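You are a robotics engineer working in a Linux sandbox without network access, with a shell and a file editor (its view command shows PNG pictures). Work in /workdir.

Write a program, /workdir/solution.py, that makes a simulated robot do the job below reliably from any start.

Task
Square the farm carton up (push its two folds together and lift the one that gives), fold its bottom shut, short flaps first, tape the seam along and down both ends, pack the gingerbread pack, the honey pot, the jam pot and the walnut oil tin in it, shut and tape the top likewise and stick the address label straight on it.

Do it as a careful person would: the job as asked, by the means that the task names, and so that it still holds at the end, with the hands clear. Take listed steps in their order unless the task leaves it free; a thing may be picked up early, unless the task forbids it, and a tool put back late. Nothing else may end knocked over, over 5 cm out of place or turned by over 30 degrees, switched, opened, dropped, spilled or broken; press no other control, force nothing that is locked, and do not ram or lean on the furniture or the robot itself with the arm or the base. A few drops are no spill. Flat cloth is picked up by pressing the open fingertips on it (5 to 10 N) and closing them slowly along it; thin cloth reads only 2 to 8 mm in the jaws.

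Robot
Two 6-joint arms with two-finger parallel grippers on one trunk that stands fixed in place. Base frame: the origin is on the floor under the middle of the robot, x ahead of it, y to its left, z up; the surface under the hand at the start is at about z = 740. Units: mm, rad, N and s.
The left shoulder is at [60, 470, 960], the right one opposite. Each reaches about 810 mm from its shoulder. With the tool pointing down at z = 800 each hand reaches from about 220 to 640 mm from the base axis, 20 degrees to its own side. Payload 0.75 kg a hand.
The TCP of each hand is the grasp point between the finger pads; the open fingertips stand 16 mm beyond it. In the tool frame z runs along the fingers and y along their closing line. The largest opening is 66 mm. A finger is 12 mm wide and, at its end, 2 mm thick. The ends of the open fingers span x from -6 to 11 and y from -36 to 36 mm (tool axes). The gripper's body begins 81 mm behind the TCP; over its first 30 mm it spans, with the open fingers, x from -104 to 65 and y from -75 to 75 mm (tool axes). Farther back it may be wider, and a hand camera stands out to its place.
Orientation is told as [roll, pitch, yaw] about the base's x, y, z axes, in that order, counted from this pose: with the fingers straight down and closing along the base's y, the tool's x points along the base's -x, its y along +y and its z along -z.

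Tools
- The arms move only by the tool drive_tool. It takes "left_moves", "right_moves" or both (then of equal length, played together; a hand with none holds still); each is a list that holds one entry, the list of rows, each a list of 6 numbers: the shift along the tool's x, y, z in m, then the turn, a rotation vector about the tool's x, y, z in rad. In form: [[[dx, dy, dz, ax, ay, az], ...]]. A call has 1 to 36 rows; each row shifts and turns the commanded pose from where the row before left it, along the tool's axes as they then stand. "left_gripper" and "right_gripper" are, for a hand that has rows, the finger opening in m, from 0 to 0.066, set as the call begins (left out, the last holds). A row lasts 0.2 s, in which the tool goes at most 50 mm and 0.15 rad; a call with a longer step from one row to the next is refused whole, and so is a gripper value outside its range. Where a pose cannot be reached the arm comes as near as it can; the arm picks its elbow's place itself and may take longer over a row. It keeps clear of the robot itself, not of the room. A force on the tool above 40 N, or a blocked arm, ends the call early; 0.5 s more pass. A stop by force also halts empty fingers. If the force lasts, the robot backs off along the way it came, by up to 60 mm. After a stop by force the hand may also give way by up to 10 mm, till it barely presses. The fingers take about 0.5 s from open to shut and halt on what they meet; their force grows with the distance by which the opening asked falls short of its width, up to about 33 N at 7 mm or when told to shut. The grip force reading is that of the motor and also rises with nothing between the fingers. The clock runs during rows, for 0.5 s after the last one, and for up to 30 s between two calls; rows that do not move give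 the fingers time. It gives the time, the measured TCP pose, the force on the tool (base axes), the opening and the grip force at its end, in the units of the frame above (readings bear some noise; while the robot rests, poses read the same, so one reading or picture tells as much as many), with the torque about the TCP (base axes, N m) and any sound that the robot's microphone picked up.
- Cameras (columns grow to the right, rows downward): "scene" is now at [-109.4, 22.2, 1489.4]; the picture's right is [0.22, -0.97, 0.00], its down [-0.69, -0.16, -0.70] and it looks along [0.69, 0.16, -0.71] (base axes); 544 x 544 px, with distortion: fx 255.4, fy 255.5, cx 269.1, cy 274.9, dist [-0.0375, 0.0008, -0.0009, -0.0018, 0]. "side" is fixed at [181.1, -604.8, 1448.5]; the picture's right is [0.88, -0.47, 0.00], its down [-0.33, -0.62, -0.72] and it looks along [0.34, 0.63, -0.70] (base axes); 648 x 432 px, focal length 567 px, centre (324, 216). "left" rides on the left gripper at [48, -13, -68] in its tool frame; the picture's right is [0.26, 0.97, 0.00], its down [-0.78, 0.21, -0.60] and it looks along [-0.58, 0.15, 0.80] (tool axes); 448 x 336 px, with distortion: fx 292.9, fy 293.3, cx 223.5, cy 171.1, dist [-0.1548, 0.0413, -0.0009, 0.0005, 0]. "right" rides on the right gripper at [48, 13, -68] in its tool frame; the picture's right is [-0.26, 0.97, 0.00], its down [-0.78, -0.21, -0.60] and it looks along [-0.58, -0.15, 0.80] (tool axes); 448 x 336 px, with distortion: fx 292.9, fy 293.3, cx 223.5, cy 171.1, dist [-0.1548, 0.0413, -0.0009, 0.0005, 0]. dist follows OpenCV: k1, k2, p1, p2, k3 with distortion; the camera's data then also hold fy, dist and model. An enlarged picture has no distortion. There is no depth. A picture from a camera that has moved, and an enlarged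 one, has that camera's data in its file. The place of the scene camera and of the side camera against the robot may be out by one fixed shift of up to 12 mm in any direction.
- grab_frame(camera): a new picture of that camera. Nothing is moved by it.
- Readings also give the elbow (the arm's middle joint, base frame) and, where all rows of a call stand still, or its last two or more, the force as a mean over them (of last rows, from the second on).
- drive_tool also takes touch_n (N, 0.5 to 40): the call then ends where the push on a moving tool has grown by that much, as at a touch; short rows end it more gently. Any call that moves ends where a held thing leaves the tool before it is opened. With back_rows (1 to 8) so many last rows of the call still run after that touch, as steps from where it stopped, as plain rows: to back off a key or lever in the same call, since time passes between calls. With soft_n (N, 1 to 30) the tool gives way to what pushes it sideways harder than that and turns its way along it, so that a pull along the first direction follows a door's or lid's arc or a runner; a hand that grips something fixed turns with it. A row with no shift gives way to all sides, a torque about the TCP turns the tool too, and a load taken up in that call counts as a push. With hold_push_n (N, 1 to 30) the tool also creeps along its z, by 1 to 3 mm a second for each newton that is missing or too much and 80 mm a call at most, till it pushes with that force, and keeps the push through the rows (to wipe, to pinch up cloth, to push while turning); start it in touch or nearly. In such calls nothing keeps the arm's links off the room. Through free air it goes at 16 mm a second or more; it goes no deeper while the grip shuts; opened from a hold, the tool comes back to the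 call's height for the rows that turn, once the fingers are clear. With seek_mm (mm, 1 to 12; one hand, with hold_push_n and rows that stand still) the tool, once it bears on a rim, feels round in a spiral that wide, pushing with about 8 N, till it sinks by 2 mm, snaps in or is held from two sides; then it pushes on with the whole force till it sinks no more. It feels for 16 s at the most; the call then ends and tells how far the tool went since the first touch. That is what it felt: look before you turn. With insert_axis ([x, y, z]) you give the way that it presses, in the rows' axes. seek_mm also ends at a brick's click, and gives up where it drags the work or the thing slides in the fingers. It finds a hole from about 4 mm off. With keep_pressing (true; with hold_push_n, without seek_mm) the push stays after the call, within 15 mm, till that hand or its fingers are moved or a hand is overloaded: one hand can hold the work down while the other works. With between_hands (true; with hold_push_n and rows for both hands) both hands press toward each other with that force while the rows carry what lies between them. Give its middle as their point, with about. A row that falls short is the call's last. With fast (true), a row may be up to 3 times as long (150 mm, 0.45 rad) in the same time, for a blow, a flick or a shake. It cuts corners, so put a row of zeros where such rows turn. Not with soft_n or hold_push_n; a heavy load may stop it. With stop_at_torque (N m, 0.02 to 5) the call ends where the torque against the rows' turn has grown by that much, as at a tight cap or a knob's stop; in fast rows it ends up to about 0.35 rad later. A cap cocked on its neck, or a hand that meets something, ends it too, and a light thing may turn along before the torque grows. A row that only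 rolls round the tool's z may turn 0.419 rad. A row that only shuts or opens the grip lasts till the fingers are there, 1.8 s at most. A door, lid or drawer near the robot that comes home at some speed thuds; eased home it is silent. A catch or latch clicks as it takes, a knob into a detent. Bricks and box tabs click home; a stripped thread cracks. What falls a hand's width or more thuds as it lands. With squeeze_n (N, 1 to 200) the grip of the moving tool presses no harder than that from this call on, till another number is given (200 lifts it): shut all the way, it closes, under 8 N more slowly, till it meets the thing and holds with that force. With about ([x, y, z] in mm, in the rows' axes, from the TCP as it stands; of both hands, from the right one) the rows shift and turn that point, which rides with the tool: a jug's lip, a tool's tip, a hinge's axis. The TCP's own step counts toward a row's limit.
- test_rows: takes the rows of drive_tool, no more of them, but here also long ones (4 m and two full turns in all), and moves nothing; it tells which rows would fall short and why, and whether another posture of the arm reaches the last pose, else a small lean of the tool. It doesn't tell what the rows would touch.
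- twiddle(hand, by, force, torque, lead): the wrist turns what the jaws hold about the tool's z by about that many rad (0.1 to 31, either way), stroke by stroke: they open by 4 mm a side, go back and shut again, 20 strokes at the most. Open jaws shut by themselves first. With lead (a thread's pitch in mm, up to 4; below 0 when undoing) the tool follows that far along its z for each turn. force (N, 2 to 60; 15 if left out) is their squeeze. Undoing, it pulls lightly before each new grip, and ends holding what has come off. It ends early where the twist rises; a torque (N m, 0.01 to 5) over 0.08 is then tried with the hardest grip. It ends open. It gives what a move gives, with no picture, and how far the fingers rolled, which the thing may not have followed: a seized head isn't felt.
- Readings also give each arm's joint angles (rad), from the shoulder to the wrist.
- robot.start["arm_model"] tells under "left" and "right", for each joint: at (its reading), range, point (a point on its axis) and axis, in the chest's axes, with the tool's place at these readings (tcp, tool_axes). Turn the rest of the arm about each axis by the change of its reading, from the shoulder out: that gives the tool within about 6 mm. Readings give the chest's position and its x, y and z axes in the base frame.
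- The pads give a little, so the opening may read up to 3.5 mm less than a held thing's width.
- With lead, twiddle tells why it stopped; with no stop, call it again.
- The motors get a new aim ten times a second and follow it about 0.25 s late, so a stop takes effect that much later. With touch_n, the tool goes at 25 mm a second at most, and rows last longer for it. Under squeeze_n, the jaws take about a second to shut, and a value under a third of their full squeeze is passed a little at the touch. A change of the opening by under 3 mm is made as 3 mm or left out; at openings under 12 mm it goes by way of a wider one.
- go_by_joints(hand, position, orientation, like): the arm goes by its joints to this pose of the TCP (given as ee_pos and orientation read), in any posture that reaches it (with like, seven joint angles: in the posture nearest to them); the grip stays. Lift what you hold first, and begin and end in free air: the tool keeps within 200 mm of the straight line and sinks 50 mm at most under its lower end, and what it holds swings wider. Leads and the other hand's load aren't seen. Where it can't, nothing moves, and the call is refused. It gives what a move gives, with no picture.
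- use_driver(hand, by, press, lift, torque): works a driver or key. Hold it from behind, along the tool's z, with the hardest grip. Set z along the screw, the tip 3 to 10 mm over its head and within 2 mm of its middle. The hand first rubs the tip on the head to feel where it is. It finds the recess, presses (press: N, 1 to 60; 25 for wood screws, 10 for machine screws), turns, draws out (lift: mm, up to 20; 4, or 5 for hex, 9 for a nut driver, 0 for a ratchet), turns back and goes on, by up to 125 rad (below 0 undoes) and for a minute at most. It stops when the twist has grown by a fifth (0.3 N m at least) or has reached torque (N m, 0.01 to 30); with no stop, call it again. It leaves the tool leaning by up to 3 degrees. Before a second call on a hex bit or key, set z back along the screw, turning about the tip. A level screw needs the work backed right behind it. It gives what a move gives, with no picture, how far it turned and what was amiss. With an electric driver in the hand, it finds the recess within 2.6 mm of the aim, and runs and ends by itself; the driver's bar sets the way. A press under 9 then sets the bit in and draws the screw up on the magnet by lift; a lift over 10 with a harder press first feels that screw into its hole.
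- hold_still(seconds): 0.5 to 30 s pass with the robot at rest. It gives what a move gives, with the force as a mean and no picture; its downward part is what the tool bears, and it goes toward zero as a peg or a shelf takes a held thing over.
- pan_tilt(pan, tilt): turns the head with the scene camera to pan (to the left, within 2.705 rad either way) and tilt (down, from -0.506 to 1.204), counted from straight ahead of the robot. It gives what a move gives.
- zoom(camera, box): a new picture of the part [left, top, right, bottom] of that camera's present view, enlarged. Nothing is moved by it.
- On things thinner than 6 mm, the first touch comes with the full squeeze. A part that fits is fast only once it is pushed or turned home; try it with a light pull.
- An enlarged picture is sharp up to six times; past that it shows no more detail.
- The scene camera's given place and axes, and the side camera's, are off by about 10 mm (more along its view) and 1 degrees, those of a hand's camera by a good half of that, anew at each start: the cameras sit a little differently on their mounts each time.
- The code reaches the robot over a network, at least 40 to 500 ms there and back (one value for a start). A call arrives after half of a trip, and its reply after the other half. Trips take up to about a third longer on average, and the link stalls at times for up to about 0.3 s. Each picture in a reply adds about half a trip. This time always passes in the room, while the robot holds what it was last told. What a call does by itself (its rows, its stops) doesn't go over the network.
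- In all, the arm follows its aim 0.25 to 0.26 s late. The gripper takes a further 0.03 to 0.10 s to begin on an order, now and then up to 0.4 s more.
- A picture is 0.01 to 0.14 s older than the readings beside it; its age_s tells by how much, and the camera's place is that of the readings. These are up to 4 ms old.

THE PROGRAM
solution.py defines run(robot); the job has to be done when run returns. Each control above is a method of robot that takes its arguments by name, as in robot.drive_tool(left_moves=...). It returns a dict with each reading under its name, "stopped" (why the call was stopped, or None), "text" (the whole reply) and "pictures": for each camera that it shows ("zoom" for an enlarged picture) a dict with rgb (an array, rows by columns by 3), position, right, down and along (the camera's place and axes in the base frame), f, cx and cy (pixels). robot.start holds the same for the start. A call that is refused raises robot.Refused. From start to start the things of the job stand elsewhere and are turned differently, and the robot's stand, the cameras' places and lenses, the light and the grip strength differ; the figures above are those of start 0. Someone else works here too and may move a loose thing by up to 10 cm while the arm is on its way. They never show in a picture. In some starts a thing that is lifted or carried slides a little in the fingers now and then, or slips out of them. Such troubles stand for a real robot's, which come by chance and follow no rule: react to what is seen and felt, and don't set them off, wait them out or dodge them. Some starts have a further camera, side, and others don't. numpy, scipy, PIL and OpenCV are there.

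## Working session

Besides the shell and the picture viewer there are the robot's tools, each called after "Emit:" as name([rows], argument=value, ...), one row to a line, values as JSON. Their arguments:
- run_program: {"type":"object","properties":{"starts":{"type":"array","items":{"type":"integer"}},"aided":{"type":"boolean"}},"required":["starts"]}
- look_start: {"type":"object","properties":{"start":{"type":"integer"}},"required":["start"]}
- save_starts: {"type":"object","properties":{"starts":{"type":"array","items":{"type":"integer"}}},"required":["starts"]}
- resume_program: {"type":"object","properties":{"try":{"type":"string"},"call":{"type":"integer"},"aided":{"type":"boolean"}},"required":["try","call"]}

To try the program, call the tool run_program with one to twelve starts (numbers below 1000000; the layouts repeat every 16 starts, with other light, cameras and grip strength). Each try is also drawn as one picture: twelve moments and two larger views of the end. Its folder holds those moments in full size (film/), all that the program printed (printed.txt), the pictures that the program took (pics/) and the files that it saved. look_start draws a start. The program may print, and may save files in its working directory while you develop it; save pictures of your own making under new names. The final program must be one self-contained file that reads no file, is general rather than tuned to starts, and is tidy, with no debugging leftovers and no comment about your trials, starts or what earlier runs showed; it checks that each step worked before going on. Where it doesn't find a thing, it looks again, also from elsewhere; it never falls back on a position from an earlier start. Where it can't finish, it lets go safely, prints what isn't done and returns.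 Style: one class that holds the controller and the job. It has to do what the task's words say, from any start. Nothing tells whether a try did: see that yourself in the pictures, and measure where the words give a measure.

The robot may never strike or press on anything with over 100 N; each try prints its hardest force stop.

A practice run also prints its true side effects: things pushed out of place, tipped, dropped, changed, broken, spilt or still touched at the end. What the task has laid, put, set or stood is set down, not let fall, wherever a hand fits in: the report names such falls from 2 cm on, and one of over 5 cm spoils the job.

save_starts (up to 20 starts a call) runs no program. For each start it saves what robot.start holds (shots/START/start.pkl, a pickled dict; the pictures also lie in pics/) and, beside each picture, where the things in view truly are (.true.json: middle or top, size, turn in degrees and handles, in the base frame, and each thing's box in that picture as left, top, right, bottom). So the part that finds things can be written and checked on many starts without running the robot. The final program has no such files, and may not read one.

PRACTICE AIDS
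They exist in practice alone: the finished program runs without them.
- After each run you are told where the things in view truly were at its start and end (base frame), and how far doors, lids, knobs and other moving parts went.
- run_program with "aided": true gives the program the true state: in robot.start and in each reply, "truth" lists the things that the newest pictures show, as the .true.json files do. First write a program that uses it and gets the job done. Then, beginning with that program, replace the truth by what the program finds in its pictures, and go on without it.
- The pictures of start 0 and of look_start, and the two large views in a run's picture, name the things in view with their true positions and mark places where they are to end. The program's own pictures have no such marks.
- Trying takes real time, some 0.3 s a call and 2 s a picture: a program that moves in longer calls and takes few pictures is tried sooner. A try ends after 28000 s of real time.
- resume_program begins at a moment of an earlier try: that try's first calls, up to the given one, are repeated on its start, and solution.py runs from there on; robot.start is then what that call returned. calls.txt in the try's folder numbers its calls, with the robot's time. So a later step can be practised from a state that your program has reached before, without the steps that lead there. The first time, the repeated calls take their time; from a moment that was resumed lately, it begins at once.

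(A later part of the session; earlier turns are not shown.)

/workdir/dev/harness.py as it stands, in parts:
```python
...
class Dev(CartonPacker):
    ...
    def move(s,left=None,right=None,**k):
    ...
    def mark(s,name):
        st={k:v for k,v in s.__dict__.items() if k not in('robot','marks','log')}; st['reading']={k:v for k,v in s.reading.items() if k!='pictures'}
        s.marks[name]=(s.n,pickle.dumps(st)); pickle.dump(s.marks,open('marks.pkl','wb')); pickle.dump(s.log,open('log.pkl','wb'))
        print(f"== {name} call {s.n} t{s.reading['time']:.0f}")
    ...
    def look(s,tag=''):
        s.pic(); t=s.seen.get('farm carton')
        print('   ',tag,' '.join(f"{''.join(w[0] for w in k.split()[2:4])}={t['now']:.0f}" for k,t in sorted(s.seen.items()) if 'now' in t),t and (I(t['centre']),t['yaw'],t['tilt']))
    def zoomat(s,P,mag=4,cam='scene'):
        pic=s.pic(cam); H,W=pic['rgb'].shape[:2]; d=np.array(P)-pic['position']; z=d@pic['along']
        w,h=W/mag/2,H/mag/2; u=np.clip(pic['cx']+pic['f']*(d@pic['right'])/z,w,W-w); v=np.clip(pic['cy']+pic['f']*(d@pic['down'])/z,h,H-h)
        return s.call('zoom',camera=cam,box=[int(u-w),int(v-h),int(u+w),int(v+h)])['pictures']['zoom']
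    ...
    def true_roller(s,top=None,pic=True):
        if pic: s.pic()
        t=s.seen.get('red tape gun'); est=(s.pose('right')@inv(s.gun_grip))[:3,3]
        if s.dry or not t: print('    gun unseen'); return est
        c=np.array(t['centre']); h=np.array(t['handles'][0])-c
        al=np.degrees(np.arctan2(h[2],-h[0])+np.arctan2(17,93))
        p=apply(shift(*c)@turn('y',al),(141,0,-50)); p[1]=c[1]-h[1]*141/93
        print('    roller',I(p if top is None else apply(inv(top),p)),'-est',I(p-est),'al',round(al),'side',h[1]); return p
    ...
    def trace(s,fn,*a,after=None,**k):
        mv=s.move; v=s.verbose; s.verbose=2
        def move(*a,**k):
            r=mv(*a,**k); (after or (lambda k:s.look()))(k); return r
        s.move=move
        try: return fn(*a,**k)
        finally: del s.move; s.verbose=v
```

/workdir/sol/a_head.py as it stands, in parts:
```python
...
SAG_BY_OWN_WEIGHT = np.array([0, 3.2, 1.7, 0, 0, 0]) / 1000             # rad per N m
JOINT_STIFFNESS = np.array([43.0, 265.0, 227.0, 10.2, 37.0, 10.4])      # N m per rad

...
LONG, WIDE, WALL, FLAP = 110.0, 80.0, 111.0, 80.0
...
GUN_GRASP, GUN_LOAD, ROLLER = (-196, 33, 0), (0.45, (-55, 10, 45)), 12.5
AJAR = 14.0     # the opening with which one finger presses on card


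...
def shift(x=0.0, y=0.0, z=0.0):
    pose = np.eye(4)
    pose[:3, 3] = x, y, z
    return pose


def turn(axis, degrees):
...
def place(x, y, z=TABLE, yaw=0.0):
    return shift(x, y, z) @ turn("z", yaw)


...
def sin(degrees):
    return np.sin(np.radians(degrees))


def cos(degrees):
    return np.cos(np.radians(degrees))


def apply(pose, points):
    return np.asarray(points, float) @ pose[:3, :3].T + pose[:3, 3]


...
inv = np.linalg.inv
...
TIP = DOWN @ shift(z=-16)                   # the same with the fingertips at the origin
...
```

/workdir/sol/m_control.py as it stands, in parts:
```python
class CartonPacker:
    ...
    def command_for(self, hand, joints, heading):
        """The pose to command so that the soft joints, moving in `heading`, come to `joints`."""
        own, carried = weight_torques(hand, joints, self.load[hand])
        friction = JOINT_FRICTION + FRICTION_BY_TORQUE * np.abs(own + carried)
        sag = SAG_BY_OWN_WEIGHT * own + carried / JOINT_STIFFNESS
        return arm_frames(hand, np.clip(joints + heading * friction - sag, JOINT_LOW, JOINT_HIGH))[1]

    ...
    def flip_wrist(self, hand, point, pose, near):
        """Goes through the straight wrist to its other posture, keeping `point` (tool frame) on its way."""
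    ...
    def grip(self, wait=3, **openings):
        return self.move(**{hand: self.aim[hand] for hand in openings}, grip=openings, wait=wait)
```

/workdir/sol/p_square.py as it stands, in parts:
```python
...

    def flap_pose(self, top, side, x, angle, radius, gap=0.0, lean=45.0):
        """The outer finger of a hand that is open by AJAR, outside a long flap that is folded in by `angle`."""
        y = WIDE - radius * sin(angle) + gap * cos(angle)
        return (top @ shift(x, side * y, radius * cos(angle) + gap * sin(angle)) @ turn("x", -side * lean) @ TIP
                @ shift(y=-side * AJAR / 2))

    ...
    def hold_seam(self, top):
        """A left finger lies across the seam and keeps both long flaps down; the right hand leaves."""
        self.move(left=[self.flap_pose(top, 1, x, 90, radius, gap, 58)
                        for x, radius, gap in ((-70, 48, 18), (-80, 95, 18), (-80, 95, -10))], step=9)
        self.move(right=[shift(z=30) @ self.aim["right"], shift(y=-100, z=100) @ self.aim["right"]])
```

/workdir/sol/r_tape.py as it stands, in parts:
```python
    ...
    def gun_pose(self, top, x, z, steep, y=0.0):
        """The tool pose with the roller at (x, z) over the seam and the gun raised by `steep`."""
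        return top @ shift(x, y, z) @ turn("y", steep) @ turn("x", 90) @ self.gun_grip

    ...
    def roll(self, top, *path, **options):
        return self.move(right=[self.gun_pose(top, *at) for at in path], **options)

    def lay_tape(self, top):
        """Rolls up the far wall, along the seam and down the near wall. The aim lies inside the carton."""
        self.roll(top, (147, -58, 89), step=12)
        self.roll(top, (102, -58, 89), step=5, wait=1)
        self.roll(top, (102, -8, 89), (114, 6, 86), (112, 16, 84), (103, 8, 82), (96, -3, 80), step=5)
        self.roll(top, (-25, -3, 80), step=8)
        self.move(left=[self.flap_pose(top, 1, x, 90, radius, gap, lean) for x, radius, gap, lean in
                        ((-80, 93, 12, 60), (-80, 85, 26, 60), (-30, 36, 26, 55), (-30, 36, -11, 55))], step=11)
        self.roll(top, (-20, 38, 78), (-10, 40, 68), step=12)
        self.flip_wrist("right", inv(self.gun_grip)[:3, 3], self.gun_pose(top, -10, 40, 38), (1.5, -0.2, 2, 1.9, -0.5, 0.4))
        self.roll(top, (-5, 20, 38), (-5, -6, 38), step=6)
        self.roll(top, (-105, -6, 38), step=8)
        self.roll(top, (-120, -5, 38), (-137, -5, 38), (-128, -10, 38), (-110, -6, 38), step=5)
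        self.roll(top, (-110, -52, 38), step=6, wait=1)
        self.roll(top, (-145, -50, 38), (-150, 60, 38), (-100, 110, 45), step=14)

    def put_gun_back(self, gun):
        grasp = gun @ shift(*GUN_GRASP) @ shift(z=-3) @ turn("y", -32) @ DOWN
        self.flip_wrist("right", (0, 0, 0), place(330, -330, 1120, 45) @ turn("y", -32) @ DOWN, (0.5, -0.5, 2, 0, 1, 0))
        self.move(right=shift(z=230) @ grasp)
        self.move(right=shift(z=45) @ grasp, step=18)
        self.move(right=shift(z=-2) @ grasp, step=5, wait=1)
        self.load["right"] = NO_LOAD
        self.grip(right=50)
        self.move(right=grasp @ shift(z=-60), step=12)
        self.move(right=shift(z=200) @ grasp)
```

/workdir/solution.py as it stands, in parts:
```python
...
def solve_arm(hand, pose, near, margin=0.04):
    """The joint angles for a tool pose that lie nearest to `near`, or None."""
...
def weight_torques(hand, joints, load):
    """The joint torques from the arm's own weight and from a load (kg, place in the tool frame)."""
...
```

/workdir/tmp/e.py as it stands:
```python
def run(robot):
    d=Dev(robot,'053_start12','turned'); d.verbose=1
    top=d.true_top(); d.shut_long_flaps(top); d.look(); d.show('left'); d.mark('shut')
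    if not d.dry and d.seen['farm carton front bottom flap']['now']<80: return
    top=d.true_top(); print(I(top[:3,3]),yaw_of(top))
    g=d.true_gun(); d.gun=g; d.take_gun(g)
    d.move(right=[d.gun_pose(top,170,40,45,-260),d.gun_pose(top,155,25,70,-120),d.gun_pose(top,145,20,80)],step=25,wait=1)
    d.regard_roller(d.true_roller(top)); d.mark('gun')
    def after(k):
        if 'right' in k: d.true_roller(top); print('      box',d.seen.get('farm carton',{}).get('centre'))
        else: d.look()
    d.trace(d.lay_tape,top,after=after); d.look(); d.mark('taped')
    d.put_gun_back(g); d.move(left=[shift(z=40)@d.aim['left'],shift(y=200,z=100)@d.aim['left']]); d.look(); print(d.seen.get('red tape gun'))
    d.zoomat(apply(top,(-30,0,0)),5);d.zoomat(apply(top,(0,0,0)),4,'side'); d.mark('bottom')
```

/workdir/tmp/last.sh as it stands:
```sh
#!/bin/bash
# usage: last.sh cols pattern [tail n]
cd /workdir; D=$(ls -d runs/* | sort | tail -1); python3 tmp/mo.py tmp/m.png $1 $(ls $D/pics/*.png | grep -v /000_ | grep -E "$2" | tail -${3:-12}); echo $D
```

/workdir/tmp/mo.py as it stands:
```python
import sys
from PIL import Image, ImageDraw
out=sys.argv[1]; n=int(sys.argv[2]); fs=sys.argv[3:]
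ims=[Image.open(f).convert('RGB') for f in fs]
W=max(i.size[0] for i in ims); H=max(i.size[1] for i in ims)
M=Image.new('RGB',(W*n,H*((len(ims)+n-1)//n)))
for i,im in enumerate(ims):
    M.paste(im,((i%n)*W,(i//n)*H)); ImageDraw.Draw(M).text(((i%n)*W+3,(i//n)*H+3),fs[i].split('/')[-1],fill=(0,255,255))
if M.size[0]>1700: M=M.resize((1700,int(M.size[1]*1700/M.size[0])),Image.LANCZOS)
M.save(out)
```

Emit:
resume_program(try="058_start12", call=124, aided=true)

```text
start 12: the program ran to its end; ended at 274 s after 19 calls; force stops 0; side effects: fp carton back bottom is still touched; fp carton front bottom is still touched; picture: runs/060_start12/film.png
truly, at the start (base frame, mm): farm carton middle [400.0, -40.0, 742.0], turned -90.0 degrees; gingerbread pack middle [360.0, 322.0, 761.0], turned -69.0 degrees; farm carton inside top [350.0, -40.0, 823.0], turned -90.0 degrees; honey pot middle [310.0, -380.0, 769.0], turned -90.0 degrees; jam pot middle [384.0, -382.0, 769.0], turned -62.0 degrees; walnut oil tin middle [252.0, 181.0, 774.0], turned 102.0 degrees; address label middle [498.0, 200.0, 815.0], turned -90.0 degrees; label feeder middle [531.0, 200.0, 777.0], turned -90.0 degrees; farm carton left wall middle [400.0, -10.0, 748.0], turned to 2.0 degrees (shut 90.0, open 0.0); farm carton left bottom flap middle [308.0, -10.0, 748.0], turned to 0.0 degrees (shut 90.0, open 0.0); farm carton left top flap middle [492.0, -10.0, 748.0], turned to 0.0 degrees (shut 90.0, open 0.0); farm carton front bottom flap middle [304.0, -40.0, 742.0], turned to 0.0 degrees (shut 90.0, open 0.0); farm carton front top flap middle [496.0, -40.0, 742.0], turned to 0.0 degrees (shut 90.0, open 0.0); farm carton back bottom flap middle [304.0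, -200.0, 751.0], turned to 0.0 degrees (shut 90.0, open 0.0); farm carton back wall middle [400.0, -200.0, 751.0], turned to 178.0 degrees (shut 90.0, open 0.0); farm carton back top flap middle [496.0, -200.0, 751.0], turned to 0.0 degrees (shut 90.0, open 0.0)
truly, at the end (base frame, mm): farm carton middle [318.0, -112.0, 876.0], turned 1.0 degrees; gingerbread pack middle [360.0, 322.0, 761.0], turned -69.0 degrees; farm carton inside top [317.0, -30.0, 926.0], turned 1.0 degrees; honey pot middle [310.0, -380.0, 769.0], turned -90.0 degrees; jam pot middle [559.0, -379.0, 769.0], turned -63.0 degrees; walnut oil tin middle [252.0, 181.0, 774.0], turned 102.0 degrees; address label middle [498.0, 200.0, 815.0], turned -90.0 degrees; farm carton front bottom flap middle [318.0, -71.0, 932.0], turned to 90.3 degrees (shut 90.0, open 0.0); farm carton left bottom flap middle [249.0, -33.0, 928.0], turned to 90.0 degrees (shut 90.0, open 0.0); farm carton back bottom flap middle [323.0, 11.0, 938.0], turned to 81.7 degrees (shut 90.0, open 0.0); farm carton right bottom flap middle [391.0, -28.0, 928.0], turned to 90.0 degrees (shut 90.0, open 0.0); farm carton left wall middle [208.0, -32.0, 876.0], turned to 87.7 degrees (shut 90.0, open 0.0); farm carton back wall middle [322.0, 52.0, 876.0], turned to 92.3 degrees (shut 90.0, open 0.0); farm carton right wall middle [432.0, -29.0, 876.0], turned to 87.7 degrees (shut 90.0, open 0.0); farm carton front top flap middle [318.0, -112.0, 780.0], turned to 0.3 degrees (shut 90.0, open 0.0); farm carton left top flap middle [208.0, -32.0, 784.0], turned to 0.0 degrees (shut 90.0, open 0.0)
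truly, parts that move: farm carton left wall turns from 90 (shut) to 0 (open) degrees: 2 at the start, 2 to 87.7 on the way, 87.7 at the end; farm carton left bottom flap turns from 90 (shut) to 0 (open) degrees: 0 at the start, 0 to 90 on the way, 90 at the end; farm carton left top flap turns from 90 (shut) to 0 (open) degrees: 0 at the start, 0 to 0 on the way, 0 at the end; farm carton front bottom flap turns from 90 (shut) to 0 (open) degrees: 0 at the start, 0 to 90.3 on the way, 90.3 at the end; farm carton front top flap turns from 90 (shut) to 0 (open) degrees: 0 at the start, 0 to 1.1 on the way, 0.3 at the end; farm carton back bottom flap turns from 90 (shut) to 0 (open) degrees: 0 at the start, 0 to 90.3 on the way, 81.7 at the end; farm carton back wall turns from 90 (shut) to 0 (open) degrees: 178 at the start, 92.3 to 178 on the way, 92.3 at the end; farm carton back top flap turns from 90 (shut) to 0 (open) degrees: 0 at the start, 0 to 1.6 on the way, 1.5 at the end
start [-64.   30.1   5.9] (4,-2,16)(-2,6,17) 11.8     bb=90 bt=1 bw=92 fb=90 ft=1 lb=90 lt=0 lw=88 rb=90 ('(318,-113,876)', 1.0, 90)
up [-68.   32.5  21.4] (2,1,3)(1,2,-4) 13.4     bb=76 bw=92 fb=90 ft=0 lb=90 lt=0 lw=88 rb=90 rw=88 ('(318,-112,876)', 1.0, 90)
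fwd [-70.4  21.1  19.8] (0,1,2)(-3,11,4) 13.6     bb=80 bw=92 fb=90 ft=0 lb=90 lt=0 lw=88 rb=90 rw=88 ('(318,-112,876)', 1.0, 90)
fwd [-69.3   8.9  19.6] (1,1,2)(-4,10,2) 13.6     bb=82 bw=92 fb=90 ft=0 lb=90 lt=0 lw=88 rb=90 rw=88 ('(318,-112,876)', 1.0, 90)
```

```bash
cd /workdir; tmp/last.sh 4 zoom 8
```

```text
runs/060_start12
```

View /workdir/tmp/m.png

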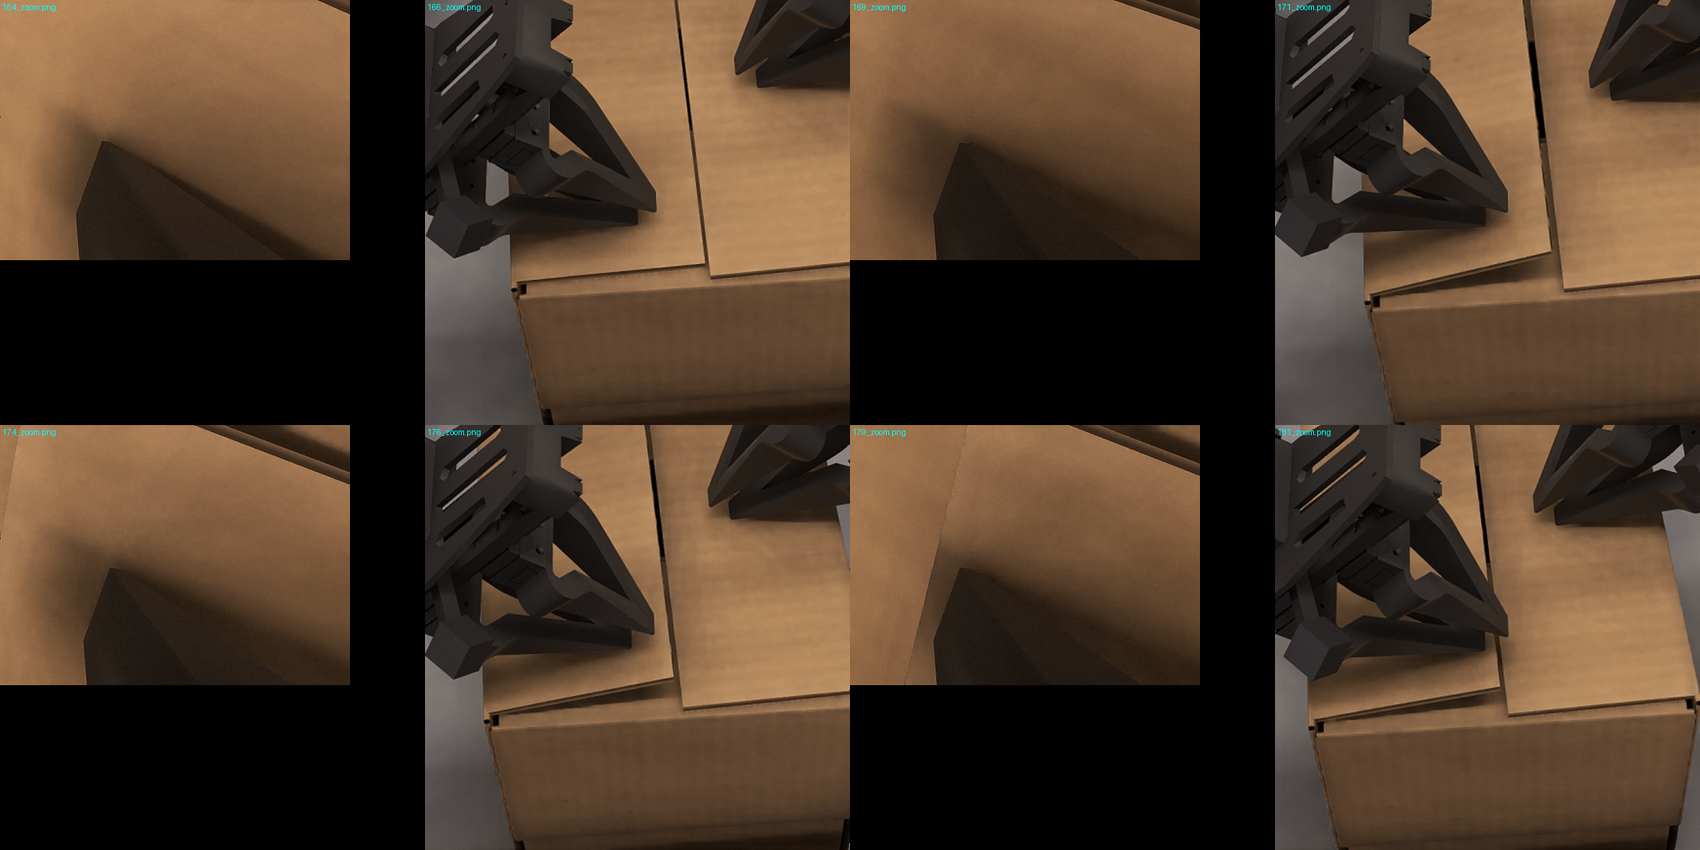

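```bash
cd /workdir
python3 - <<'E'
import re
p='sol/p_square.py'; s=open(p).read()
i=s.index('    def flap_pose(')
s=s[:i]+'''    def flap_pose(self, top, side, x, angle, radius, gap=0.0, lean=40.0):
        """Shut fingers outside a long flap that is folded in by `angle`. Flatter, they would dig into the card."""
        y = WIDE - radius * sin(angle) + gap * cos(angle)
        return top @ shift(x, side * y, radius * cos(angle) + gap * sin(angle)) @ turn("x", -side * lean) @ TIP

    def shut_long_flaps(self, top):
        """Shuts the left flap while the right hand still has the right one, then that one too."""
        def tips(side, *path):
            return [self.flap_pose(top, side, -25 - 55 * side, *at) for at in path]

        self.move(left=tips(1, (30, 110, 60)), grip={"left": 0})
        self.move(left=tips(1, (35, 58, 20)), step=20)
        self.move(left=tips(1, (50, 56, 4), (70, 54, 2), (90, 52, 0), (90, 52, -8)), step=9)
        self.grip(right=50)
        self.move(right=shift(z=75) @ self.aim["right"], step=20)
        self.move(right=tips(-1, (0, 115, 45)), grip={"right": 0})
        self.move(right=tips(-1, (0, 58, 30)), step=20)
        self.move(right=tips(-1, (0, 58, 8), (20, 58, 8), (40, 58, 6), (55, 55, 4), (70, 50, 2), (90, 44, -7)), step=9)
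        self.hold_seam(top)

    def seam_pose(self, top, z, opening=56, lean=0.0, pitch=28.0):
        """The left hand's outer fingertip on the left flap; upright and open, the other one is on the right flap."""
        return (top @ shift(-80, 28, z) @ turn("y", -pitch) @ turn("x", -lean) @ TIP @ shift(y=-opening / 2))

    def hold_seam(self, top):
        """The left hand rights itself and opens, so that it keeps both long flaps down; the right hand leaves."""
        self.move(left=self.seam_pose(top, -4, 0, 22, 20), step=9)
        for opening in (19, 38, 56):
            self.move(left=self.seam_pose(top, -4, opening, 22, 20), grip={"left": opening})
        self.move(left=[self.seam_pose(top, -4), self.seam_pose(top, -8)], step=9)
        self.move(right=[shift(z=30) @ self.aim["right"], shift(y=-100, z=100) @ self.aim["right"]])
'''
open(p,'w').write(s)
p='sol/r_tape.py'; s=open(p).read()
i=s.index('        self.move(left=[self.flap_pose(top, 1, x, 90'); j=s.index('        self.roll(top, (-20, 38, 78)')
s=s[:i]+'''        self.move(left=self.seam_pose(top, 30), step=12)
        self.move(left=[self.flap_pose(top, 1, -75, 90, 20, 35), self.flap_pose(top, 1, -40, 90, 28, 25),
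                        self.flap_pose(top, 1, -40, 90, 28, -12)], grip={"left": 0}, step=14)
'''+s[j:]
s=s.replace("self.roll(top, (-25, -3, 80), step=8)","self.roll(top, (-15, -3, 80), step=8)")
open(p,'w').write(s)
p='sol/a_head.py'; s=open(p).read()
s=s.replace("AJAR = 14.0     # the opening with which one finger presses on card\n",""); open(p,'w').write(s)
E
dev/b 12 < tmp/e.py
```

```text
dry ok
resume 053_start12 89
```

Emit:
resume_program(try="053_start12", call=89, aided=true)

```text
start 12: the program ran to its end; ended at 221 s after 16 calls; force stops 0; side effects: fp carton back bottom is still touched; picture: runs/061_start12/film.png
truly, at the start (base frame, mm): farm carton middle [400.0, -40.0, 742.0], turned -90.0 degrees; gingerbread pack middle [360.0, 322.0, 761.0], turned -69.0 degrees; farm carton inside top [350.0, -40.0, 823.0], turned -90.0 degrees; honey pot middle [310.0, -380.0, 769.0], turned -90.0 degrees; jam pot middle [384.0, -382.0, 769.0], turned -62.0 degrees; walnut oil tin middle [252.0, 181.0, 774.0], turned 102.0 degrees; address label middle [498.0, 200.0, 815.0], turned -90.0 degrees; label feeder middle [531.0, 200.0, 777.0], turned -90.0 degrees; farm carton left wall middle [400.0, -10.0, 748.0], turned to 2.0 degrees (shut 90.0, open 0.0); farm carton left bottom flap middle [308.0, -10.0, 748.0], turned to 0.0 degrees (shut 90.0, open 0.0); farm carton left top flap middle [492.0, -10.0, 748.0], turned to 0.0 degrees (shut 90.0, open 0.0); farm carton front bottom flap middle [304.0, -40.0, 742.0], turned to 0.0 degrees (shut 90.0, open 0.0); farm carton front top flap middle [496.0, -40.0, 742.0], turned to 0.0 degrees (shut 90.0, open 0.0); farm carton back bottom flap middle [304.0, -200.0, 751.0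], turned to 0.0 degrees (shut 90.0, open 0.0); farm carton back wall middle [400.0, -200.0, 751.0], turned to 178.0 degrees (shut 90.0, open 0.0); farm carton back top flap middle [496.0, -200.0, 751.0], turned to 0.0 degrees (shut 90.0, open 0.0)
truly, at the end (base frame, mm): farm carton middle [362.0, -59.0, 876.0], turned 27.0 degrees; gingerbread pack middle [360.0, 322.0, 761.0], turned -69.0 degrees; farm carton inside top [324.0, 13.0, 926.0], turned 27.0 degrees; honey pot middle [310.0, -380.0, 769.0], turned -90.0 degrees; jam pot middle [559.0, -379.0, 769.0], turned -63.0 degrees; walnut oil tin middle [252.0, 181.0, 774.0], turned 102.0 degrees; address label middle [498.0, 200.0, 815.0], turned -90.0 degrees; farm carton left bottom flap middle [265.0, -19.0, 928.0], turned to 90.0 degrees (shut 90.0, open 0.0); farm carton left wall middle [228.0, -36.0, 876.0], turned to 87.6 degrees (shut 90.0, open 0.0); farm carton back bottom flap middle [311.0, 53.0, 932.0], turned to 90.3 degrees (shut 90.0, open 0.0); farm carton front bottom flap middle [361.0, -58.0, 973.0], turned to 1.3 degrees (shut 90.0, open 0.0); farm carton back wall middle [293.0, 89.0, 876.0], turned to 92.4 degrees (shut 90.0, open 0.0); farm carton left top flap middle [228.0, -36.0, 784.0], turned to 0.0 degrees (shut 90.0, open 0.0); farm carton right bottom flap middle [390.0, 49.0, 928.0], turned to 90.0 degrees (shut 90.0, open 0.0); farm carton front top flap middle [361.0, -58.0, 780.0], turned to 2.1 degrees (shut 90.0, open 0.0); farm carton back top flap middle [292.0, 90.0, 780.0], turned to -0.9 degrees (shut 90.0, open 0.0)
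truly, parts that move: farm carton left wall turns from 90 (shut) to 0 (open) degrees: 2 at the start, 2 to 88.2 on the way, 87.6 at the end; farm carton left bottom flap turns from 90 (shut) to 0 (open) degrees: 0 at the start, 0 to 90 on the way, 90 at the end; farm carton left top flap turns from 90 (shut) to 0 (open) degrees: 0 at the start, 0 to 0 on the way, 0 at the end; farm carton front bottom flap turns from 90 (shut) to 0 (open) degrees: 0 at the start, 0 to 2 on the way, 1.3 at the end; farm carton front top flap turns from 90 (shut) to 0 (open) degrees: 0 at the start, 0 to 2.5 on the way, 2.1 at the end; farm carton back bottom flap turns from 90 (shut) to 0 (open) degrees: 0 at the start, 0 to 90.3 on the way, 90.3 at the end; farm carton back wall turns from 90 (shut) to 0 (open) degrees: 178 at the start, 91.8 to 178 on the way, 92.4 at the end; farm carton back top flap turns from 90 (shut) to 0 (open) degrees: 0 at the start, -1 to 0 on the way, -0.9 at the end
     bb=90 bt=-1 bw=92 fb=1 ft=2 lb=90 lt=0 lw=88 rb=90 ('(362,-59,876)', 27.0, 90)
#105 l p(230,-33,948) e(-2,-1,10) r(-1,-1,-1) F(-2,10,10) w56.0
== shut call 105 t221
```

```bash
cd /workdir; python3 - <<'E'
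p='sol/p_square.py'; s=open(p).read()
s=s.replace('''    def flap_pose(self, top, side, x, angle, radius, gap=0.0, lean=40.0):''','''    def flap_pose(self, top, side, x, angle, radius, gap=0.0, lean=38.0, pitch=0.0):''')
s=s.replace('''        return top @ shift(x, side * y, radius * cos(angle) + gap * sin(angle)) @ turn("x", -side * lean) @ TIP
''','''        return (top @ shift(x, side * y, radius * cos(angle) + gap * sin(angle)) @ turn("y", pitch)
                @ turn("x", -side * lean) @ TIP)
''')
s=s.replace('''[self.flap_pose(top, side, -25 - 55 * side, *at) for at in path]''','''[self.flap_pose(top, side, -60 - 20 * side, *at, pitch=5 - 15 * side) for at in path]''')
s=s.replace("(90, 52, 0), (90, 52, -8)), step=9)","(90, 52, 0), (90, 52, -14)), step=9)")
open(p,'w').write(s)
E
dev/b 12 < tmp/e.py
```

```text
dry ok
resume 053_start12 89
```

Emit:
resume_program(try="053_start12", call=89, aided=true)

```text
start 12: the program ran to its end; ended at 312 s after 67 calls; force stops 0; side effects: none; picture: runs/062_start12/film.png
truly, at the start (base frame, mm): farm carton middle [400.0, -40.0, 742.0], turned -90.0 degrees; gingerbread pack middle [360.0, 322.0, 761.0], turned -69.0 degrees; farm carton inside top [350.0, -40.0, 823.0], turned -90.0 degrees; honey pot middle [310.0, -380.0, 769.0], turned -90.0 degrees; jam pot middle [384.0, -382.0, 769.0], turned -62.0 degrees; walnut oil tin middle [252.0, 181.0, 774.0], turned 102.0 degrees; address label middle [498.0, 200.0, 815.0], turned -90.0 degrees; label feeder middle [531.0, 200.0, 777.0], turned -90.0 degrees; farm carton left wall middle [400.0, -10.0, 748.0], turned to 2.0 degrees (shut 90.0, open 0.0); farm carton left bottom flap middle [308.0, -10.0, 748.0], turned to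 0.0 degrees (shut 90.0, open 0.0); farm carton left top flap middle [492.0, -10.0, 748.0], turned to 0.0 degrees (shut 90.0, open 0.0); farm carton front bottom flap middle [304.0, -40.0, 742.0], turned to 0.0 degrees (shut 90.0, open 0.0); farm carton front top flap middle [496.0, -40.0, 742.0], turned to 0.0 degrees (shut 90.0, open 0.0); farm carton back bottom flap middle [304.0, -200.0, 751.0], turned to 0.0 degrees (shut 90.0, open 0.0); farm carton back wall middle [400.0, -200.0, 751.0], turned to 178.0 degrees (shut 90.0, open 0.0); farm carton back top flap middle [496.0, -200.0, 751.0], turned to 0.0 degrees (shut 90.0, open 0.0)
truly, at the end (base frame, mm): farm carton middle [319.0, -116.0, 876.0], turned 1.0 degrees; gingerbread pack middle [360.0, 322.0, 761.0], turned -69.0 degrees; farm carton inside top [318.0, -35.0, 926.0], turned 1.0 degrees; honey pot middle [310.0, -380.0, 769.0], turned -90.0 degrees; jam pot middle [559.0, -379.0, 769.0], turned -63.0 degrees; walnut oil tin middle [252.0, 181.0, 774.0], turned 102.0 degrees; address label middle [498.0, 200.0, 815.0], turned -90.0 degrees; red tape gun middle [430.0, -512.0, 769.0], turned 2.0 degrees; farm carton back wall middle [323.0, 47.0, 876.0], turned to 92.4 degrees (shut 90.0, open 0.0); farm carton back bottom flap middle [324.0, 7.0, 932.0], turned to 90.3 degrees (shut 90.0, open 0.0); farm carton left bottom flap middle [250.0, -37.0, 928.0], turned to 90.0 degrees (shut 90.0, open 0.0); farm carton right bottom flap middle [392.0, -32.0, 928.0], turned to 90.0 degrees (shut 90.0, open 0.0); farm carton back top flap middle [323.0, 48.0, 780.0], turned to -0.5 degrees (shut 90.0, open 0.0); farm carton left wall middle [209.0, -36.0, 876.0], turned to 87.6 degrees (shut 90.0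, open 0.0); farm carton front bottom flap middle [319.0, -76.0, 932.0], turned to 90.1 degrees (shut 90.0, open 0.0); farm carton right wall middle [433.0, -32.0, 876.0], turned to 87.6 degrees (shut 90.0, open 0.0)
truly, parts that move: farm carton left wall turns from 90 (shut) to 0 (open) degrees: 2 at the start, 2 to 88.2 on the way, 87.6 at the end; farm carton left bottom flap turns from 90 (shut) to 0 (open) degrees: 0 at the start, 0 to 90 on the way, 90 at the end; farm carton left top flap turns from 90 (shut) to 0 (open) degrees: 0 at the start, 0 to 0 on the way, 0 at the end; farm carton front bottom flap turns from 90 (shut) to 0 (open) degrees: 0 at the start, 0 to 90.3 on the way, 90.1 at the end; farm carton front top flap turns from 90 (shut) to 0 (open) degrees: 0 at the start, 0 to 3.6 on the way, 1.8 at the end; farm carton back bottom flap turns from 90 (shut) to 0 (open) degrees: 0 at the start, 0 to 90.3 on the way, 90.3 at the end; farm carton back wall turns from 90 (shut) to 0 (open) degrees: 178 at the start, 91.8 to 178 on the way, 92.4 at the end; farm carton back top flap turns from 90 (shut) to 0 (open) degrees: 0 at the start, -3.9 to 0 on the way, -0.5 at the end
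) e(-4,-3,11) r(-1,-1,-1) F(-4,9,10) w56.6
== shut call 105 t221
(320,-34,932) 1.0
    roller (133,-9,17) -est (-7,-20,-7) al 83 side 5.0
== gun call 115 t239
#116 r p(498,-28,1085) e(0,3,7) r(2,1,0) F(2,2,0) w21.7
    roller (143,12,-51) -est (-2,0,-1) al 91 side -5.0
      box [319.0, -117.0, 876.0]
  #118 ['heard: rip']
#118 r p(461,-32,1086) e(8,0,8) r(2,-2,0) F(18,9,-1) w22.3
    roller (127,7,-53) -est (10,0,-2) al 84 side -5.0
      box [319.0, -117.0, 876.0]
  #120 ['heard: rip, rip']
#120 r p(415,-31,1154) e(0,2,19) r(3,-1,0) F(10,6,6) w21.7
    roller (99,8,14) -est (1,-3,-2) al 79 side -5.0
      box [319.0, -117.0, 876.0]
  #122 ['heard: rip, rip']
#122 r p(304,-34,1153) e(0,1,18) r(3,-1,0) F(7,5,6) w21.7
    roller (-12,9,14) -est (-1,-2,-1) al 79 side -6.0
      box [319.0, -117.0, 876.0]
#124 l p(228,-37,976) e(-5,-1,0) r(0,0,-1) F(-3,16,-3) w56.6
     bb=90 bw=92 fb=90 ft=2 lb=90 lt=0 lw=88 rb=90 ('(319,-116,876)', 1.0, 90)
#126 l p(281,24,952) e(2,-3,19) r(-2,0,0) F(-2,1,19) w0.0
     bb=90 bt=-4 bw=92 fb=90 lb=90 lt=0 lw=88 rb=90 ('(319,-120,876)', 1.0, 90)
#128 r p(268,-32,1176) e(2,4,2) r(0,0,0) F(7,9,0) w21.7
    roller (-4,2,43) -est (3,-4,0) al 67 side -2.0
      box [319.0, -121.0, 876.0]
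#130 r p(172,-34,1128) e(1,3,4) r(0,-3,1) F(1,-8,-7) w21.7
    roller (-3,8,54) -est (-1,4,3) al 35 side -5.0
      box [319.0, -121.0, 876.0]
#132 r p(178,-34,1085) e(2,3,7) r(-1,-4,2) F(0,0,4) w21.7
    roller (6,9,14) -est (-2,5,2) al 34 side -6.0
      box [319.0, -121.0, 876.0]
#134 r p(76,-34,1087) e(0,5,9) r(1,-3,1) F(3,-6,-4) w21.7
    roller (-98,14,16) -est (-1,4,4) al 35 side -7.0
      box [319.0, -121.0, 876.0]
  #136 ['heard: snap']
#136 r p(72,-35,1087) e(0,4,9) r(1,-3,1) F(-4,8,-4) w21.7
    roller (-102,13,16) -est (-1,3,4) al 35 side -7.0
      box [319.0, -121.0, 876.0]
#138 r p(72,-32,1051) e(0,6,18) r(0,-8,3) F(0,0,8) w23.5
    roller (-78,15,14) -est (11,1,26) al 23 side -7.0
      box [319.0, -121.0, 876.0]
#140 r p(107,-36,1219) e(6,3,9) r(1,-3,0) F(-2,1,-8) w22.0
    roller (-90,3,125) -est (-5,-3,-1) al 44 side -3.0
      box [319.0, -121.0, 876.0]
     bb=90 bt=-4 bw=92 fb=90 lb=90 lt=0 lw=88 rb=90 ('(319,-121,876)', 1.0, 90)
== taped call 142 t284
     bb=90 bt=-0 bw=92 fb=90 lb=90 lw=88 rb=90 ('(319,-116,876)', 1.0, 90)
{'name': 'red tape gun', 'centre': [430.0, -512.0, 769.0], 'size': [307.0, 125.0, 58.0], 'yaw': 2.0, 'tilt': 0, 'foot_top_z': [740.0, 798.0], 'handles': [[338.0, -533.0, 769.0]]}
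== bottom call 156 t311
```

```bash
cd /workdir; tmp/last.sh 2 zoom 2
```

```text
runs/062_start12
```

View /workdir/tmp/m.png

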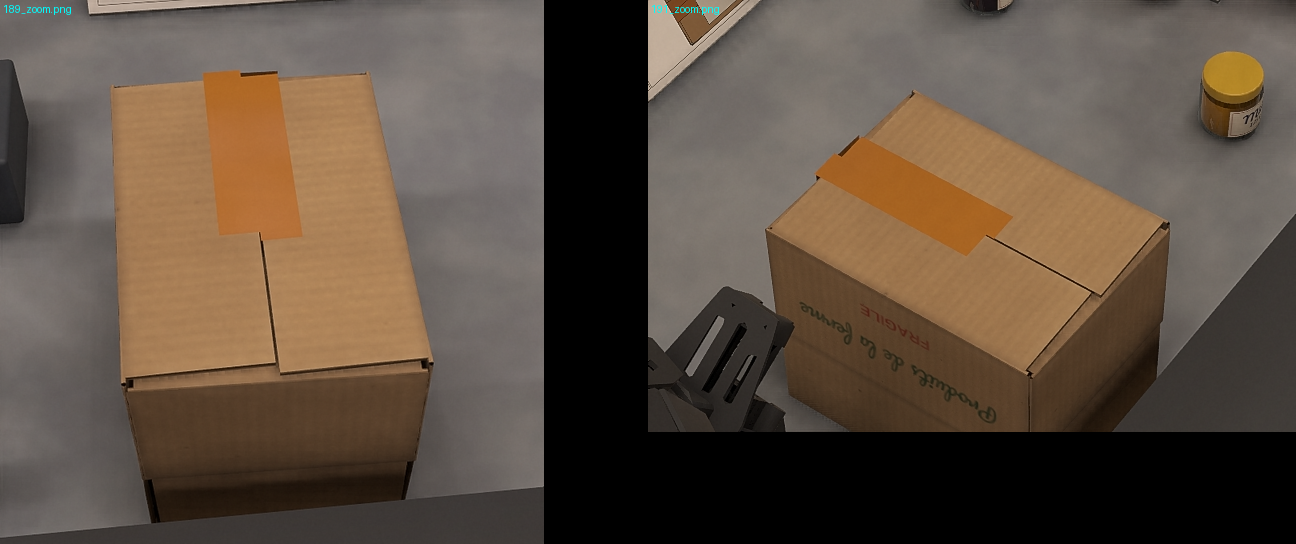

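```bash
cd /workdir; cat > tmp/t2.py <<'E'
import pickle,runpy,numpy as np,glob
np.set_printoptions(precision=1,suppress=True,linewidth=200)
G=runpy.run_path('solution.py'); globals().update(G)
for r in ('047','049','050','052','062'):
  for n,h,q,hd,m,sent,load in pickle.load(open(f'runs/{r}_start12/log.pkl','rb')):
    if load[0]==0: continue
    qs=solve_arm(h,sent,q,0)
    if qs is None: continue
    own,car=weight_torques(h,q,load)
    print(r,n,'q',q.round(2),'err',(m-q)*1000,'hd',hd.round(0),'tau',car.round(2)*10)
E
python3 tmp/t2.py | cut -c1-190 | tail -42
```

```text
049 130 q [0.62 0.35 1.21 0.81 1.05 1.96] err [ -9.56  -2.02  -6.88  22.17 -13.95 -46.49] hd [ 1. -1. -1. -1.  1.  1.] tau [ 0.  25.3 18.3 -5.3  3.6  0.5]
049 132 q [0.61 0.37 1.12 0.79 1.1  2.01] err [ -7.02   3.08  -3.94  31.71 -13.47 -29.81] hd [-1.  1. -1. -1.  1.  1.] tau [ 0.  25.5 18.2 -5.3  3.9  0.5]
049 134 q [0.67 0.25 1.24 0.73 1.   1.96] err [ -5.31  -6.91  -4.37  23.32 -20.56 -30.76] hd [ 1. -1.  1. -1. -1. -1.] tau [ 0.  25.1 19.3 -4.4  4.8  0.8]
049 136 q [0.73 0.14 1.42 0.72 0.88 1.94] err [ -2.94  -9.85 -12.8   26.32 -11.68 -13.34] hd [ 1. -1.  1. -1. -1.  1.] tau [ 0.  24.2 19.8 -3.9  5.   0.9]
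049 138 q [0.76 0.09 1.5  0.71 0.84 1.95] err [ -2.55 -20.54  -9.26  32.54 -20.7  -19.91] hd [ 1. -1.  1. -1. -1.  1.] tau [ 0.  23.7 20.  -3.6  5.   0.9]
049 140 q [0.8  0.04 1.58 0.71 0.79 1.96] err [ -2.86 -31.68  -8.34  36.08 -25.95 -29.82] hd [ 1. -1.  1. -1. -1.  1.] tau [ 0.  23.2 20.1 -3.4  5.1  0.9]
049 142 q [ 0.92 -0.08  1.72  0.63  0.7   2.08] err [ -1.08 -28.53 -14.56  21.37 -22.1  -21.18] hd [ 1. -1.  1. -1. -1.  1.] tau [ 0.  22.  20.4 -2.6  5.7  0.9]
050 107 q [-0.34  0.07  2.59  1.59  0.21 -1.97] err [ -3.82   2.15  -4.91 -11.5    1.25  22.44] hd [-1. -1. -1. -1. -1.  1.] tau [ 0.  16.3 12.8 -1.6 -3.2 -0.2]
050 108 q [-0.34 -0.38  2.37  0.33  0.7  -0.63] err [ -1.82   0.74  -3.72  11.49 -14.46  14.92] hd [-1. -1. -1. -1.  1.  1.] tau [ 0.  16.3 18.7 -3.2  5.8 -0.2]
050 109 q [0.64 0.44 0.89 0.62 1.19 2.09] err [ 2.94  3.01 -6.3  25.47 -8.3  -2.44] hd [ 1.  1. -1. -1.  1.  1.] tau [ 0.  26.3 18.4 -4.   5.1  0.7]
052 107 q [-0.34  0.07  2.59  1.59  0.21 -1.97] err [-6.82  2.15 -3.91  5.5   3.25  5.44] hd [-1. -1. -1. -1. -1.  1.] tau [ 0.  16.3 12.8 -1.6 -3.2 -0.2]
052 108 q [-0.34 -0.38  2.37  0.33  0.7  -0.63] err [-1.82  0.74 -6.72 13.49 -8.46 13.92] hd [-1. -1. -1. -1.  1.  1.] tau [ 0.  16.3 18.7 -3.2  5.8 -0.2]
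052 109 q [0.6  0.36 1.01 0.64 1.17 2.04] err [  3.36   1.02   0.69  29.35 -11.81  -5.96] hd [ 1.  1. -1. -1.  1.  1.] tau [ 0.  25.5 18.4 -4.1  4.9  0.7]
052 111 q [0.52 0.47 1.14 0.89 1.07 1.84] err [-3.6   1.28  0.75 45.69 -9.34 -3.  ] hd [-1.  1.  1.  1. -1. -1.] tau [ 0.  26.3 18.  -5.9  2.8  0.5]
052 113 q [0.57 0.32 1.36 0.91 0.98 1.81] err [-10.95  -2.96  -0.35  43.25 -21.75 -54.36] hd [ 1. -1.  1.  1. -1. -1.] tau [ 0.  24.9 18.2 -5.6  2.6  0.5]
052 115 q [0.65 0.15 1.42 0.8  0.9  1.85] err [-12.88 -17.69 -11.13  39.89 -21.45 -56.48] hd [ 1. -1.  1.  1. -1. -1.] tau [ 0.  24.3 19.7 -4.5  4.5  0.9]
052 117 q [ 0.89 -0.13  1.77  0.67  0.7   2.04] err [ -0.08 -17.22 -10.31  23.85 -19.45 -15.51] hd [ 1. -1.  1. -1. -1.  1.] tau [ 0.  21.4 20.5 -2.8  5.6  0.9]
052 121 q [ 1.02 -0.23  1.76  0.36  0.61  2.23] err [ -2.4    7.01  -6.75  11.24 -10.77  -5.11] hd [ 1. -1.  1. -1. -1.  1.] tau [ 0.  21.3 21.7 -0.5  7.9  1.3]
052 123 q [ 1.52 -0.33  2.15  1.79 -0.47  0.47] err [ -3.29   3.31  -0.94 -67.1    5.72  16.67] hd [ 1.  1. -1.  1. -1. -1.] tau [ 0.  18.8 20.5  6.5 -0.   2.2]
052 125 q [ 1.5  -0.27  2.26  1.44 -0.45  0.85] err [ -6.37   1.44  -8.99 -54.41   0.14 -33.1 ] hd [-1.  1.  1. -1. -0.  1.] tau [ 0.  18.9 19.9  6.   3.7  2.2]
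052 127 q [ 1.89 -0.22  2.22  1.62 -0.8   0.83] err [ -1.25   1.82  -5.09 -65.71  -2.72 -16.68] hd [ 1.  1. -1.  1. -1.  1.] tau [ 0.  16.5 16.9  8.2  3.5  2.2]
052 129 q [ 1.88 -0.22  2.23  1.6  -0.79  0.85] err [ 16.46  -8.08  -7.97 -74.05   6.01  12.13] hd [-1. -1.  1. -1.  1. -1.] tau [ 0.  16.6 16.9  8.1  3.7  2.2]
052 131 q [ 1.88 -0.13  2.32  1.43 -0.8   1.09] err [  32.46  -27.6   -31.19 -115.51   -5.23  -67.86] hd [-1.  1.  1. -1. -1.  1.] tau [ 0.  16.6 15.7  7.3  5.8  2.2]
052 133 q [ 1.77 -0.34  1.83  2.19 -0.82  0.15] err [ -1.21   3.49  -8.21 -61.34  11.4   -0.59] hd [-1. -1. -1.  1.  1. -1.] tau [ 0.  17.3 19.2  7.8 -3.9  2. ]
062 112 q [-0.34  0.07  2.59  1.59  0.21 -1.97] err [ -6.82   3.15  -1.91  25.5    5.25 -17.56] hd [-1. -1. -1. -1. -1.  1.] tau [ 0.  16.3 12.8 -1.6 -3.2 -0.2]
062 113 q [-0.34 -0.38  2.37  0.33  0.7  -0.63] err [ -4.82   2.74  -3.72  20.49 -10.46  -2.08] hd [-1. -1. -1. -1.  1.  1.] tau [ 0.  16.3 18.7 -3.2  5.8 -0.2]
062 114 q [0.64 0.47 0.83 0.62 1.22 2.09] err [ 2.21  3.58 -5.92 29.45 -7.19 -2.18] hd [ 1.  1. -1. -1.  1.  1.] tau [ 0.  26.6 18.2 -4.   5.1  0.7]
062 116 q [0.57 0.57 0.95 0.84 1.12 1.93] err [-1.25  2.87 -5.71 39.04 -7.55 -1.1 ] hd [-1.  1.  1.  1. -1. -1.] tau [ 0.  27.3 18.  -5.8  3.3  0.5]
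062 118 q [0.62 0.41 1.21 0.87 1.01 1.87] err [-11.89   1.27 -10.43  34.68 -19.2  -45.43] hd [ 1. -1.  1.  1. -1. -1.] tau [ 0.  26.  18.2 -5.5  3.   0.5]
062 120 q [0.69 0.24 1.29 0.75 0.94 1.91] err [ -3.97 -11.63 -18.66  36.47  -8.58  -9.32] hd [ 1. -1.  1.  1. -1. -1.] tau [ 0.  25.4 19.6 -4.3  4.8  0.9]
062 122 q [ 0.89 -0.03  1.65  0.67  0.74  2.04] err [ -3.53 -15.19 -14.5   28.58 -12.75 -16.4 ] hd [ 1. -1.  1. -1. -1.  1.] tau [ 0.  22.6 20.4 -3.   5.5  0.9]
062 128 q [ 1.04 -0.15  1.68  0.36  0.64  2.22] err [  1.75   8.7  -12.71  -1.44  -9.11   2.91] hd [ 1. -1.  1. -1. -1.  1.] tau [ 0.  22.2 21.6 -0.5  7.8  1.3]
062 130 q [ 1.5  -0.27  2.09  1.82 -0.43  0.42] err [ -0.63   7.37  -7.76 -50.31   1.7    1.16] hd [ 1.  1. -1.  1. -1. -1.] tau [ 0.  19.8 20.8  6.1 -0.4  2.2]
062 132 q [ 1.48 -0.21  2.2   1.45 -0.4   0.83] err [ -5.15   1.4   -9.89 -50.27  -0.67 -34.85] hd [-1.  1.  1. -1.  0.  1.] tau [ 0.  20.  20.2  5.7  3.5  2.2]
062 134 q [ 1.85 -0.18  2.17  1.62 -0.74  0.8 ] err [ -2.52   2.45  -9.98 -50.52   0.49 -16.38] hd [ 1.  1. -1.  1. -1. -0.] tau [ 0.  17.6 17.4  7.9  3.3  2.2]
062 136 q [ 1.87 -0.18  2.17  1.62 -0.75  0.8 ] err [ -2.84   2.12  -5.58 -62.79  -2.7   -1.42] hd [-1. -1.  1. -1.  1. -1.] tau [ 0.  17.5 17.3  8.   3.3  2.2]
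062 138 q [ 1.87 -0.1   2.26  1.44 -0.76  1.05] err [ -4.84  -6.41 -11.07 -89.49 -16.17 -80.  ] hd [-1.  1.  1. -1. -1.  1.] tau [ 0.  17.5 16.2  7.3  5.5  2.2]
062 140 q [ 1.73 -0.29  1.78  2.25 -0.78  0.09] err [ -7.48   4.46  -7.88 -51.07  14.89  -8.4 ] hd [-1. -1. -1.  1.  1. -1.] tau [ 0.  18.4 19.6  7.4 -4.4  2. ]
062 144 q [ 0.32 -0.5   1.95  0.26  1.2  -0.5 ] err [ -1.16   7.17 -10.05  23.96  -9.43   4.02] hd [-1.  1. -1. -1.  1. -1.] tau [ 0.  15.8 19.9 -3.8  6.7 -0.2]
062 145 q [-0.35 -0.43  2.32  0.33  0.77 -0.62] err [ 0.84  5.15 -9.02 26.07 -5.07  1.22] hd [-1.  1.  1.  1. -1. -1.] tau [ 0.  16.3 19.5 -3.5  6.1 -0.2]
062 146 q [-0.35  0.1   2.61  1.91  0.24 -2.3 ] err [ -0.16  -1.86  -3.41 -18.66   0.4   37.02] hd [-1.  1.  1.  1.  1. -1.] tau [ 0.  16.3 12.4 -1.6 -5.5 -0.2]
062 147 q [-0.35  0.32  2.61  2.48  0.38 -2.89] err [ 0.84 -5.22 -4.05 16.95  8.36 -6.35] hd [-1.  1. -0.  1.  1. -1.] tau [ 0.  16.3  9.7 -0.8 -7.6 -0.2]
```

```bash
cd /workdir; python3 - <<'E'
p='sol/a_head.py'; s=open(p).read()
s=s.replace("JOINT_STIFFNESS = np.array([43.0, 265.0, 227.0, 10.2, 37.0, 10.4])      # N m per rad","SAG_BY_LOAD = np.array([0, 5.0, 1.5, 23.0, 9.0, 60.0]) / 1000           # rad per N m")
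open(p,'w').write(s)
p='sol/m_control.py'; s=open(p).read()
s=s.replace("carried / JOINT_STIFFNESS","SAG_BY_LOAD * carried"); open(p,'w').write(s)
p='sol/r_tape.py'; s=open(p).read()
i=s.index('        self.roll(top, (147, -58, 89)'); j=s.index('    def put_gun_back')
s=s[:i]+'''        self.roll(top, (147, -52, 89), step=12)
        self.roll(top, (100, -52, 89), step=5, wait=1)
        self.roll(top, (100, -2, 89), (112, 12, 86), (110, 20, 84), (101, 12, 82), (94, 1, 80), step=5)
        self.roll(top, (-15, 1, 80), step=8)
        self.move(left=self.seam_pose(top, 30), step=12)
        self.move(left=[self.flap_pose(top, 1, -75, 90, 20, 35), self.flap_pose(top, 1, -40, 90, 28, 25),
                        self.flap_pose(top, 1, -40, 90, 28, -12)], grip={"left": 0}, step=14)
        self.roll(top, (-12, 38, 78), (-5, 42, 68), step=12)
        self.flip_wrist("right", inv(self.gun_grip)[:3, 3], self.gun_pose(top, 0, 42, 38), (1.5, -0.2, 2, 1.9, -0.5, 0.4))
        self.roll(top, (10, 25, 38), (10, -12, 38), step=6)
        self.roll(top, (-105, -12, 38), step=8)
        self.roll(top, (-122, -8, 38), (-136, -12, 38), (-130, -22, 38), (-108, -18, 38), step=5)
        self.roll(top, (-108, -52, 38), step=6, wait=1)
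        self.roll(top, (-145, -50, 38), (-150, 60, 38), (-100, 110, 45), step=14)

'''+s[j:]
open(p,'w').write(s)
E
dev/b 12 <<'E'
def run(robot):
    d=Dev(robot,'062_start12','gun'); d.verbose=1
    top=place(320,-34,932,1)
    def after(k):
        if 'right' in k: d.true_roller(top); print('      box',d.seen.get('farm carton',{}).get('centre'))
    d.trace(d.lay_tape,top,after=after); d.look(); d.mark('taped')
    d.put_gun_back(d.gun); d.move(left=[shift(z=40)@d.aim['left'],shift(y=200,z=100)@d.aim['left']]); d.look(); print(d.seen.get('red tape gun'))
    d.zoomat(apply(top,(-30,0,0)),5);d.zoomat(apply(top,(0,0,0)),4,'side'); d.mark('bottom')
E
```

```text
dry ok
resume 062_start12 115
```

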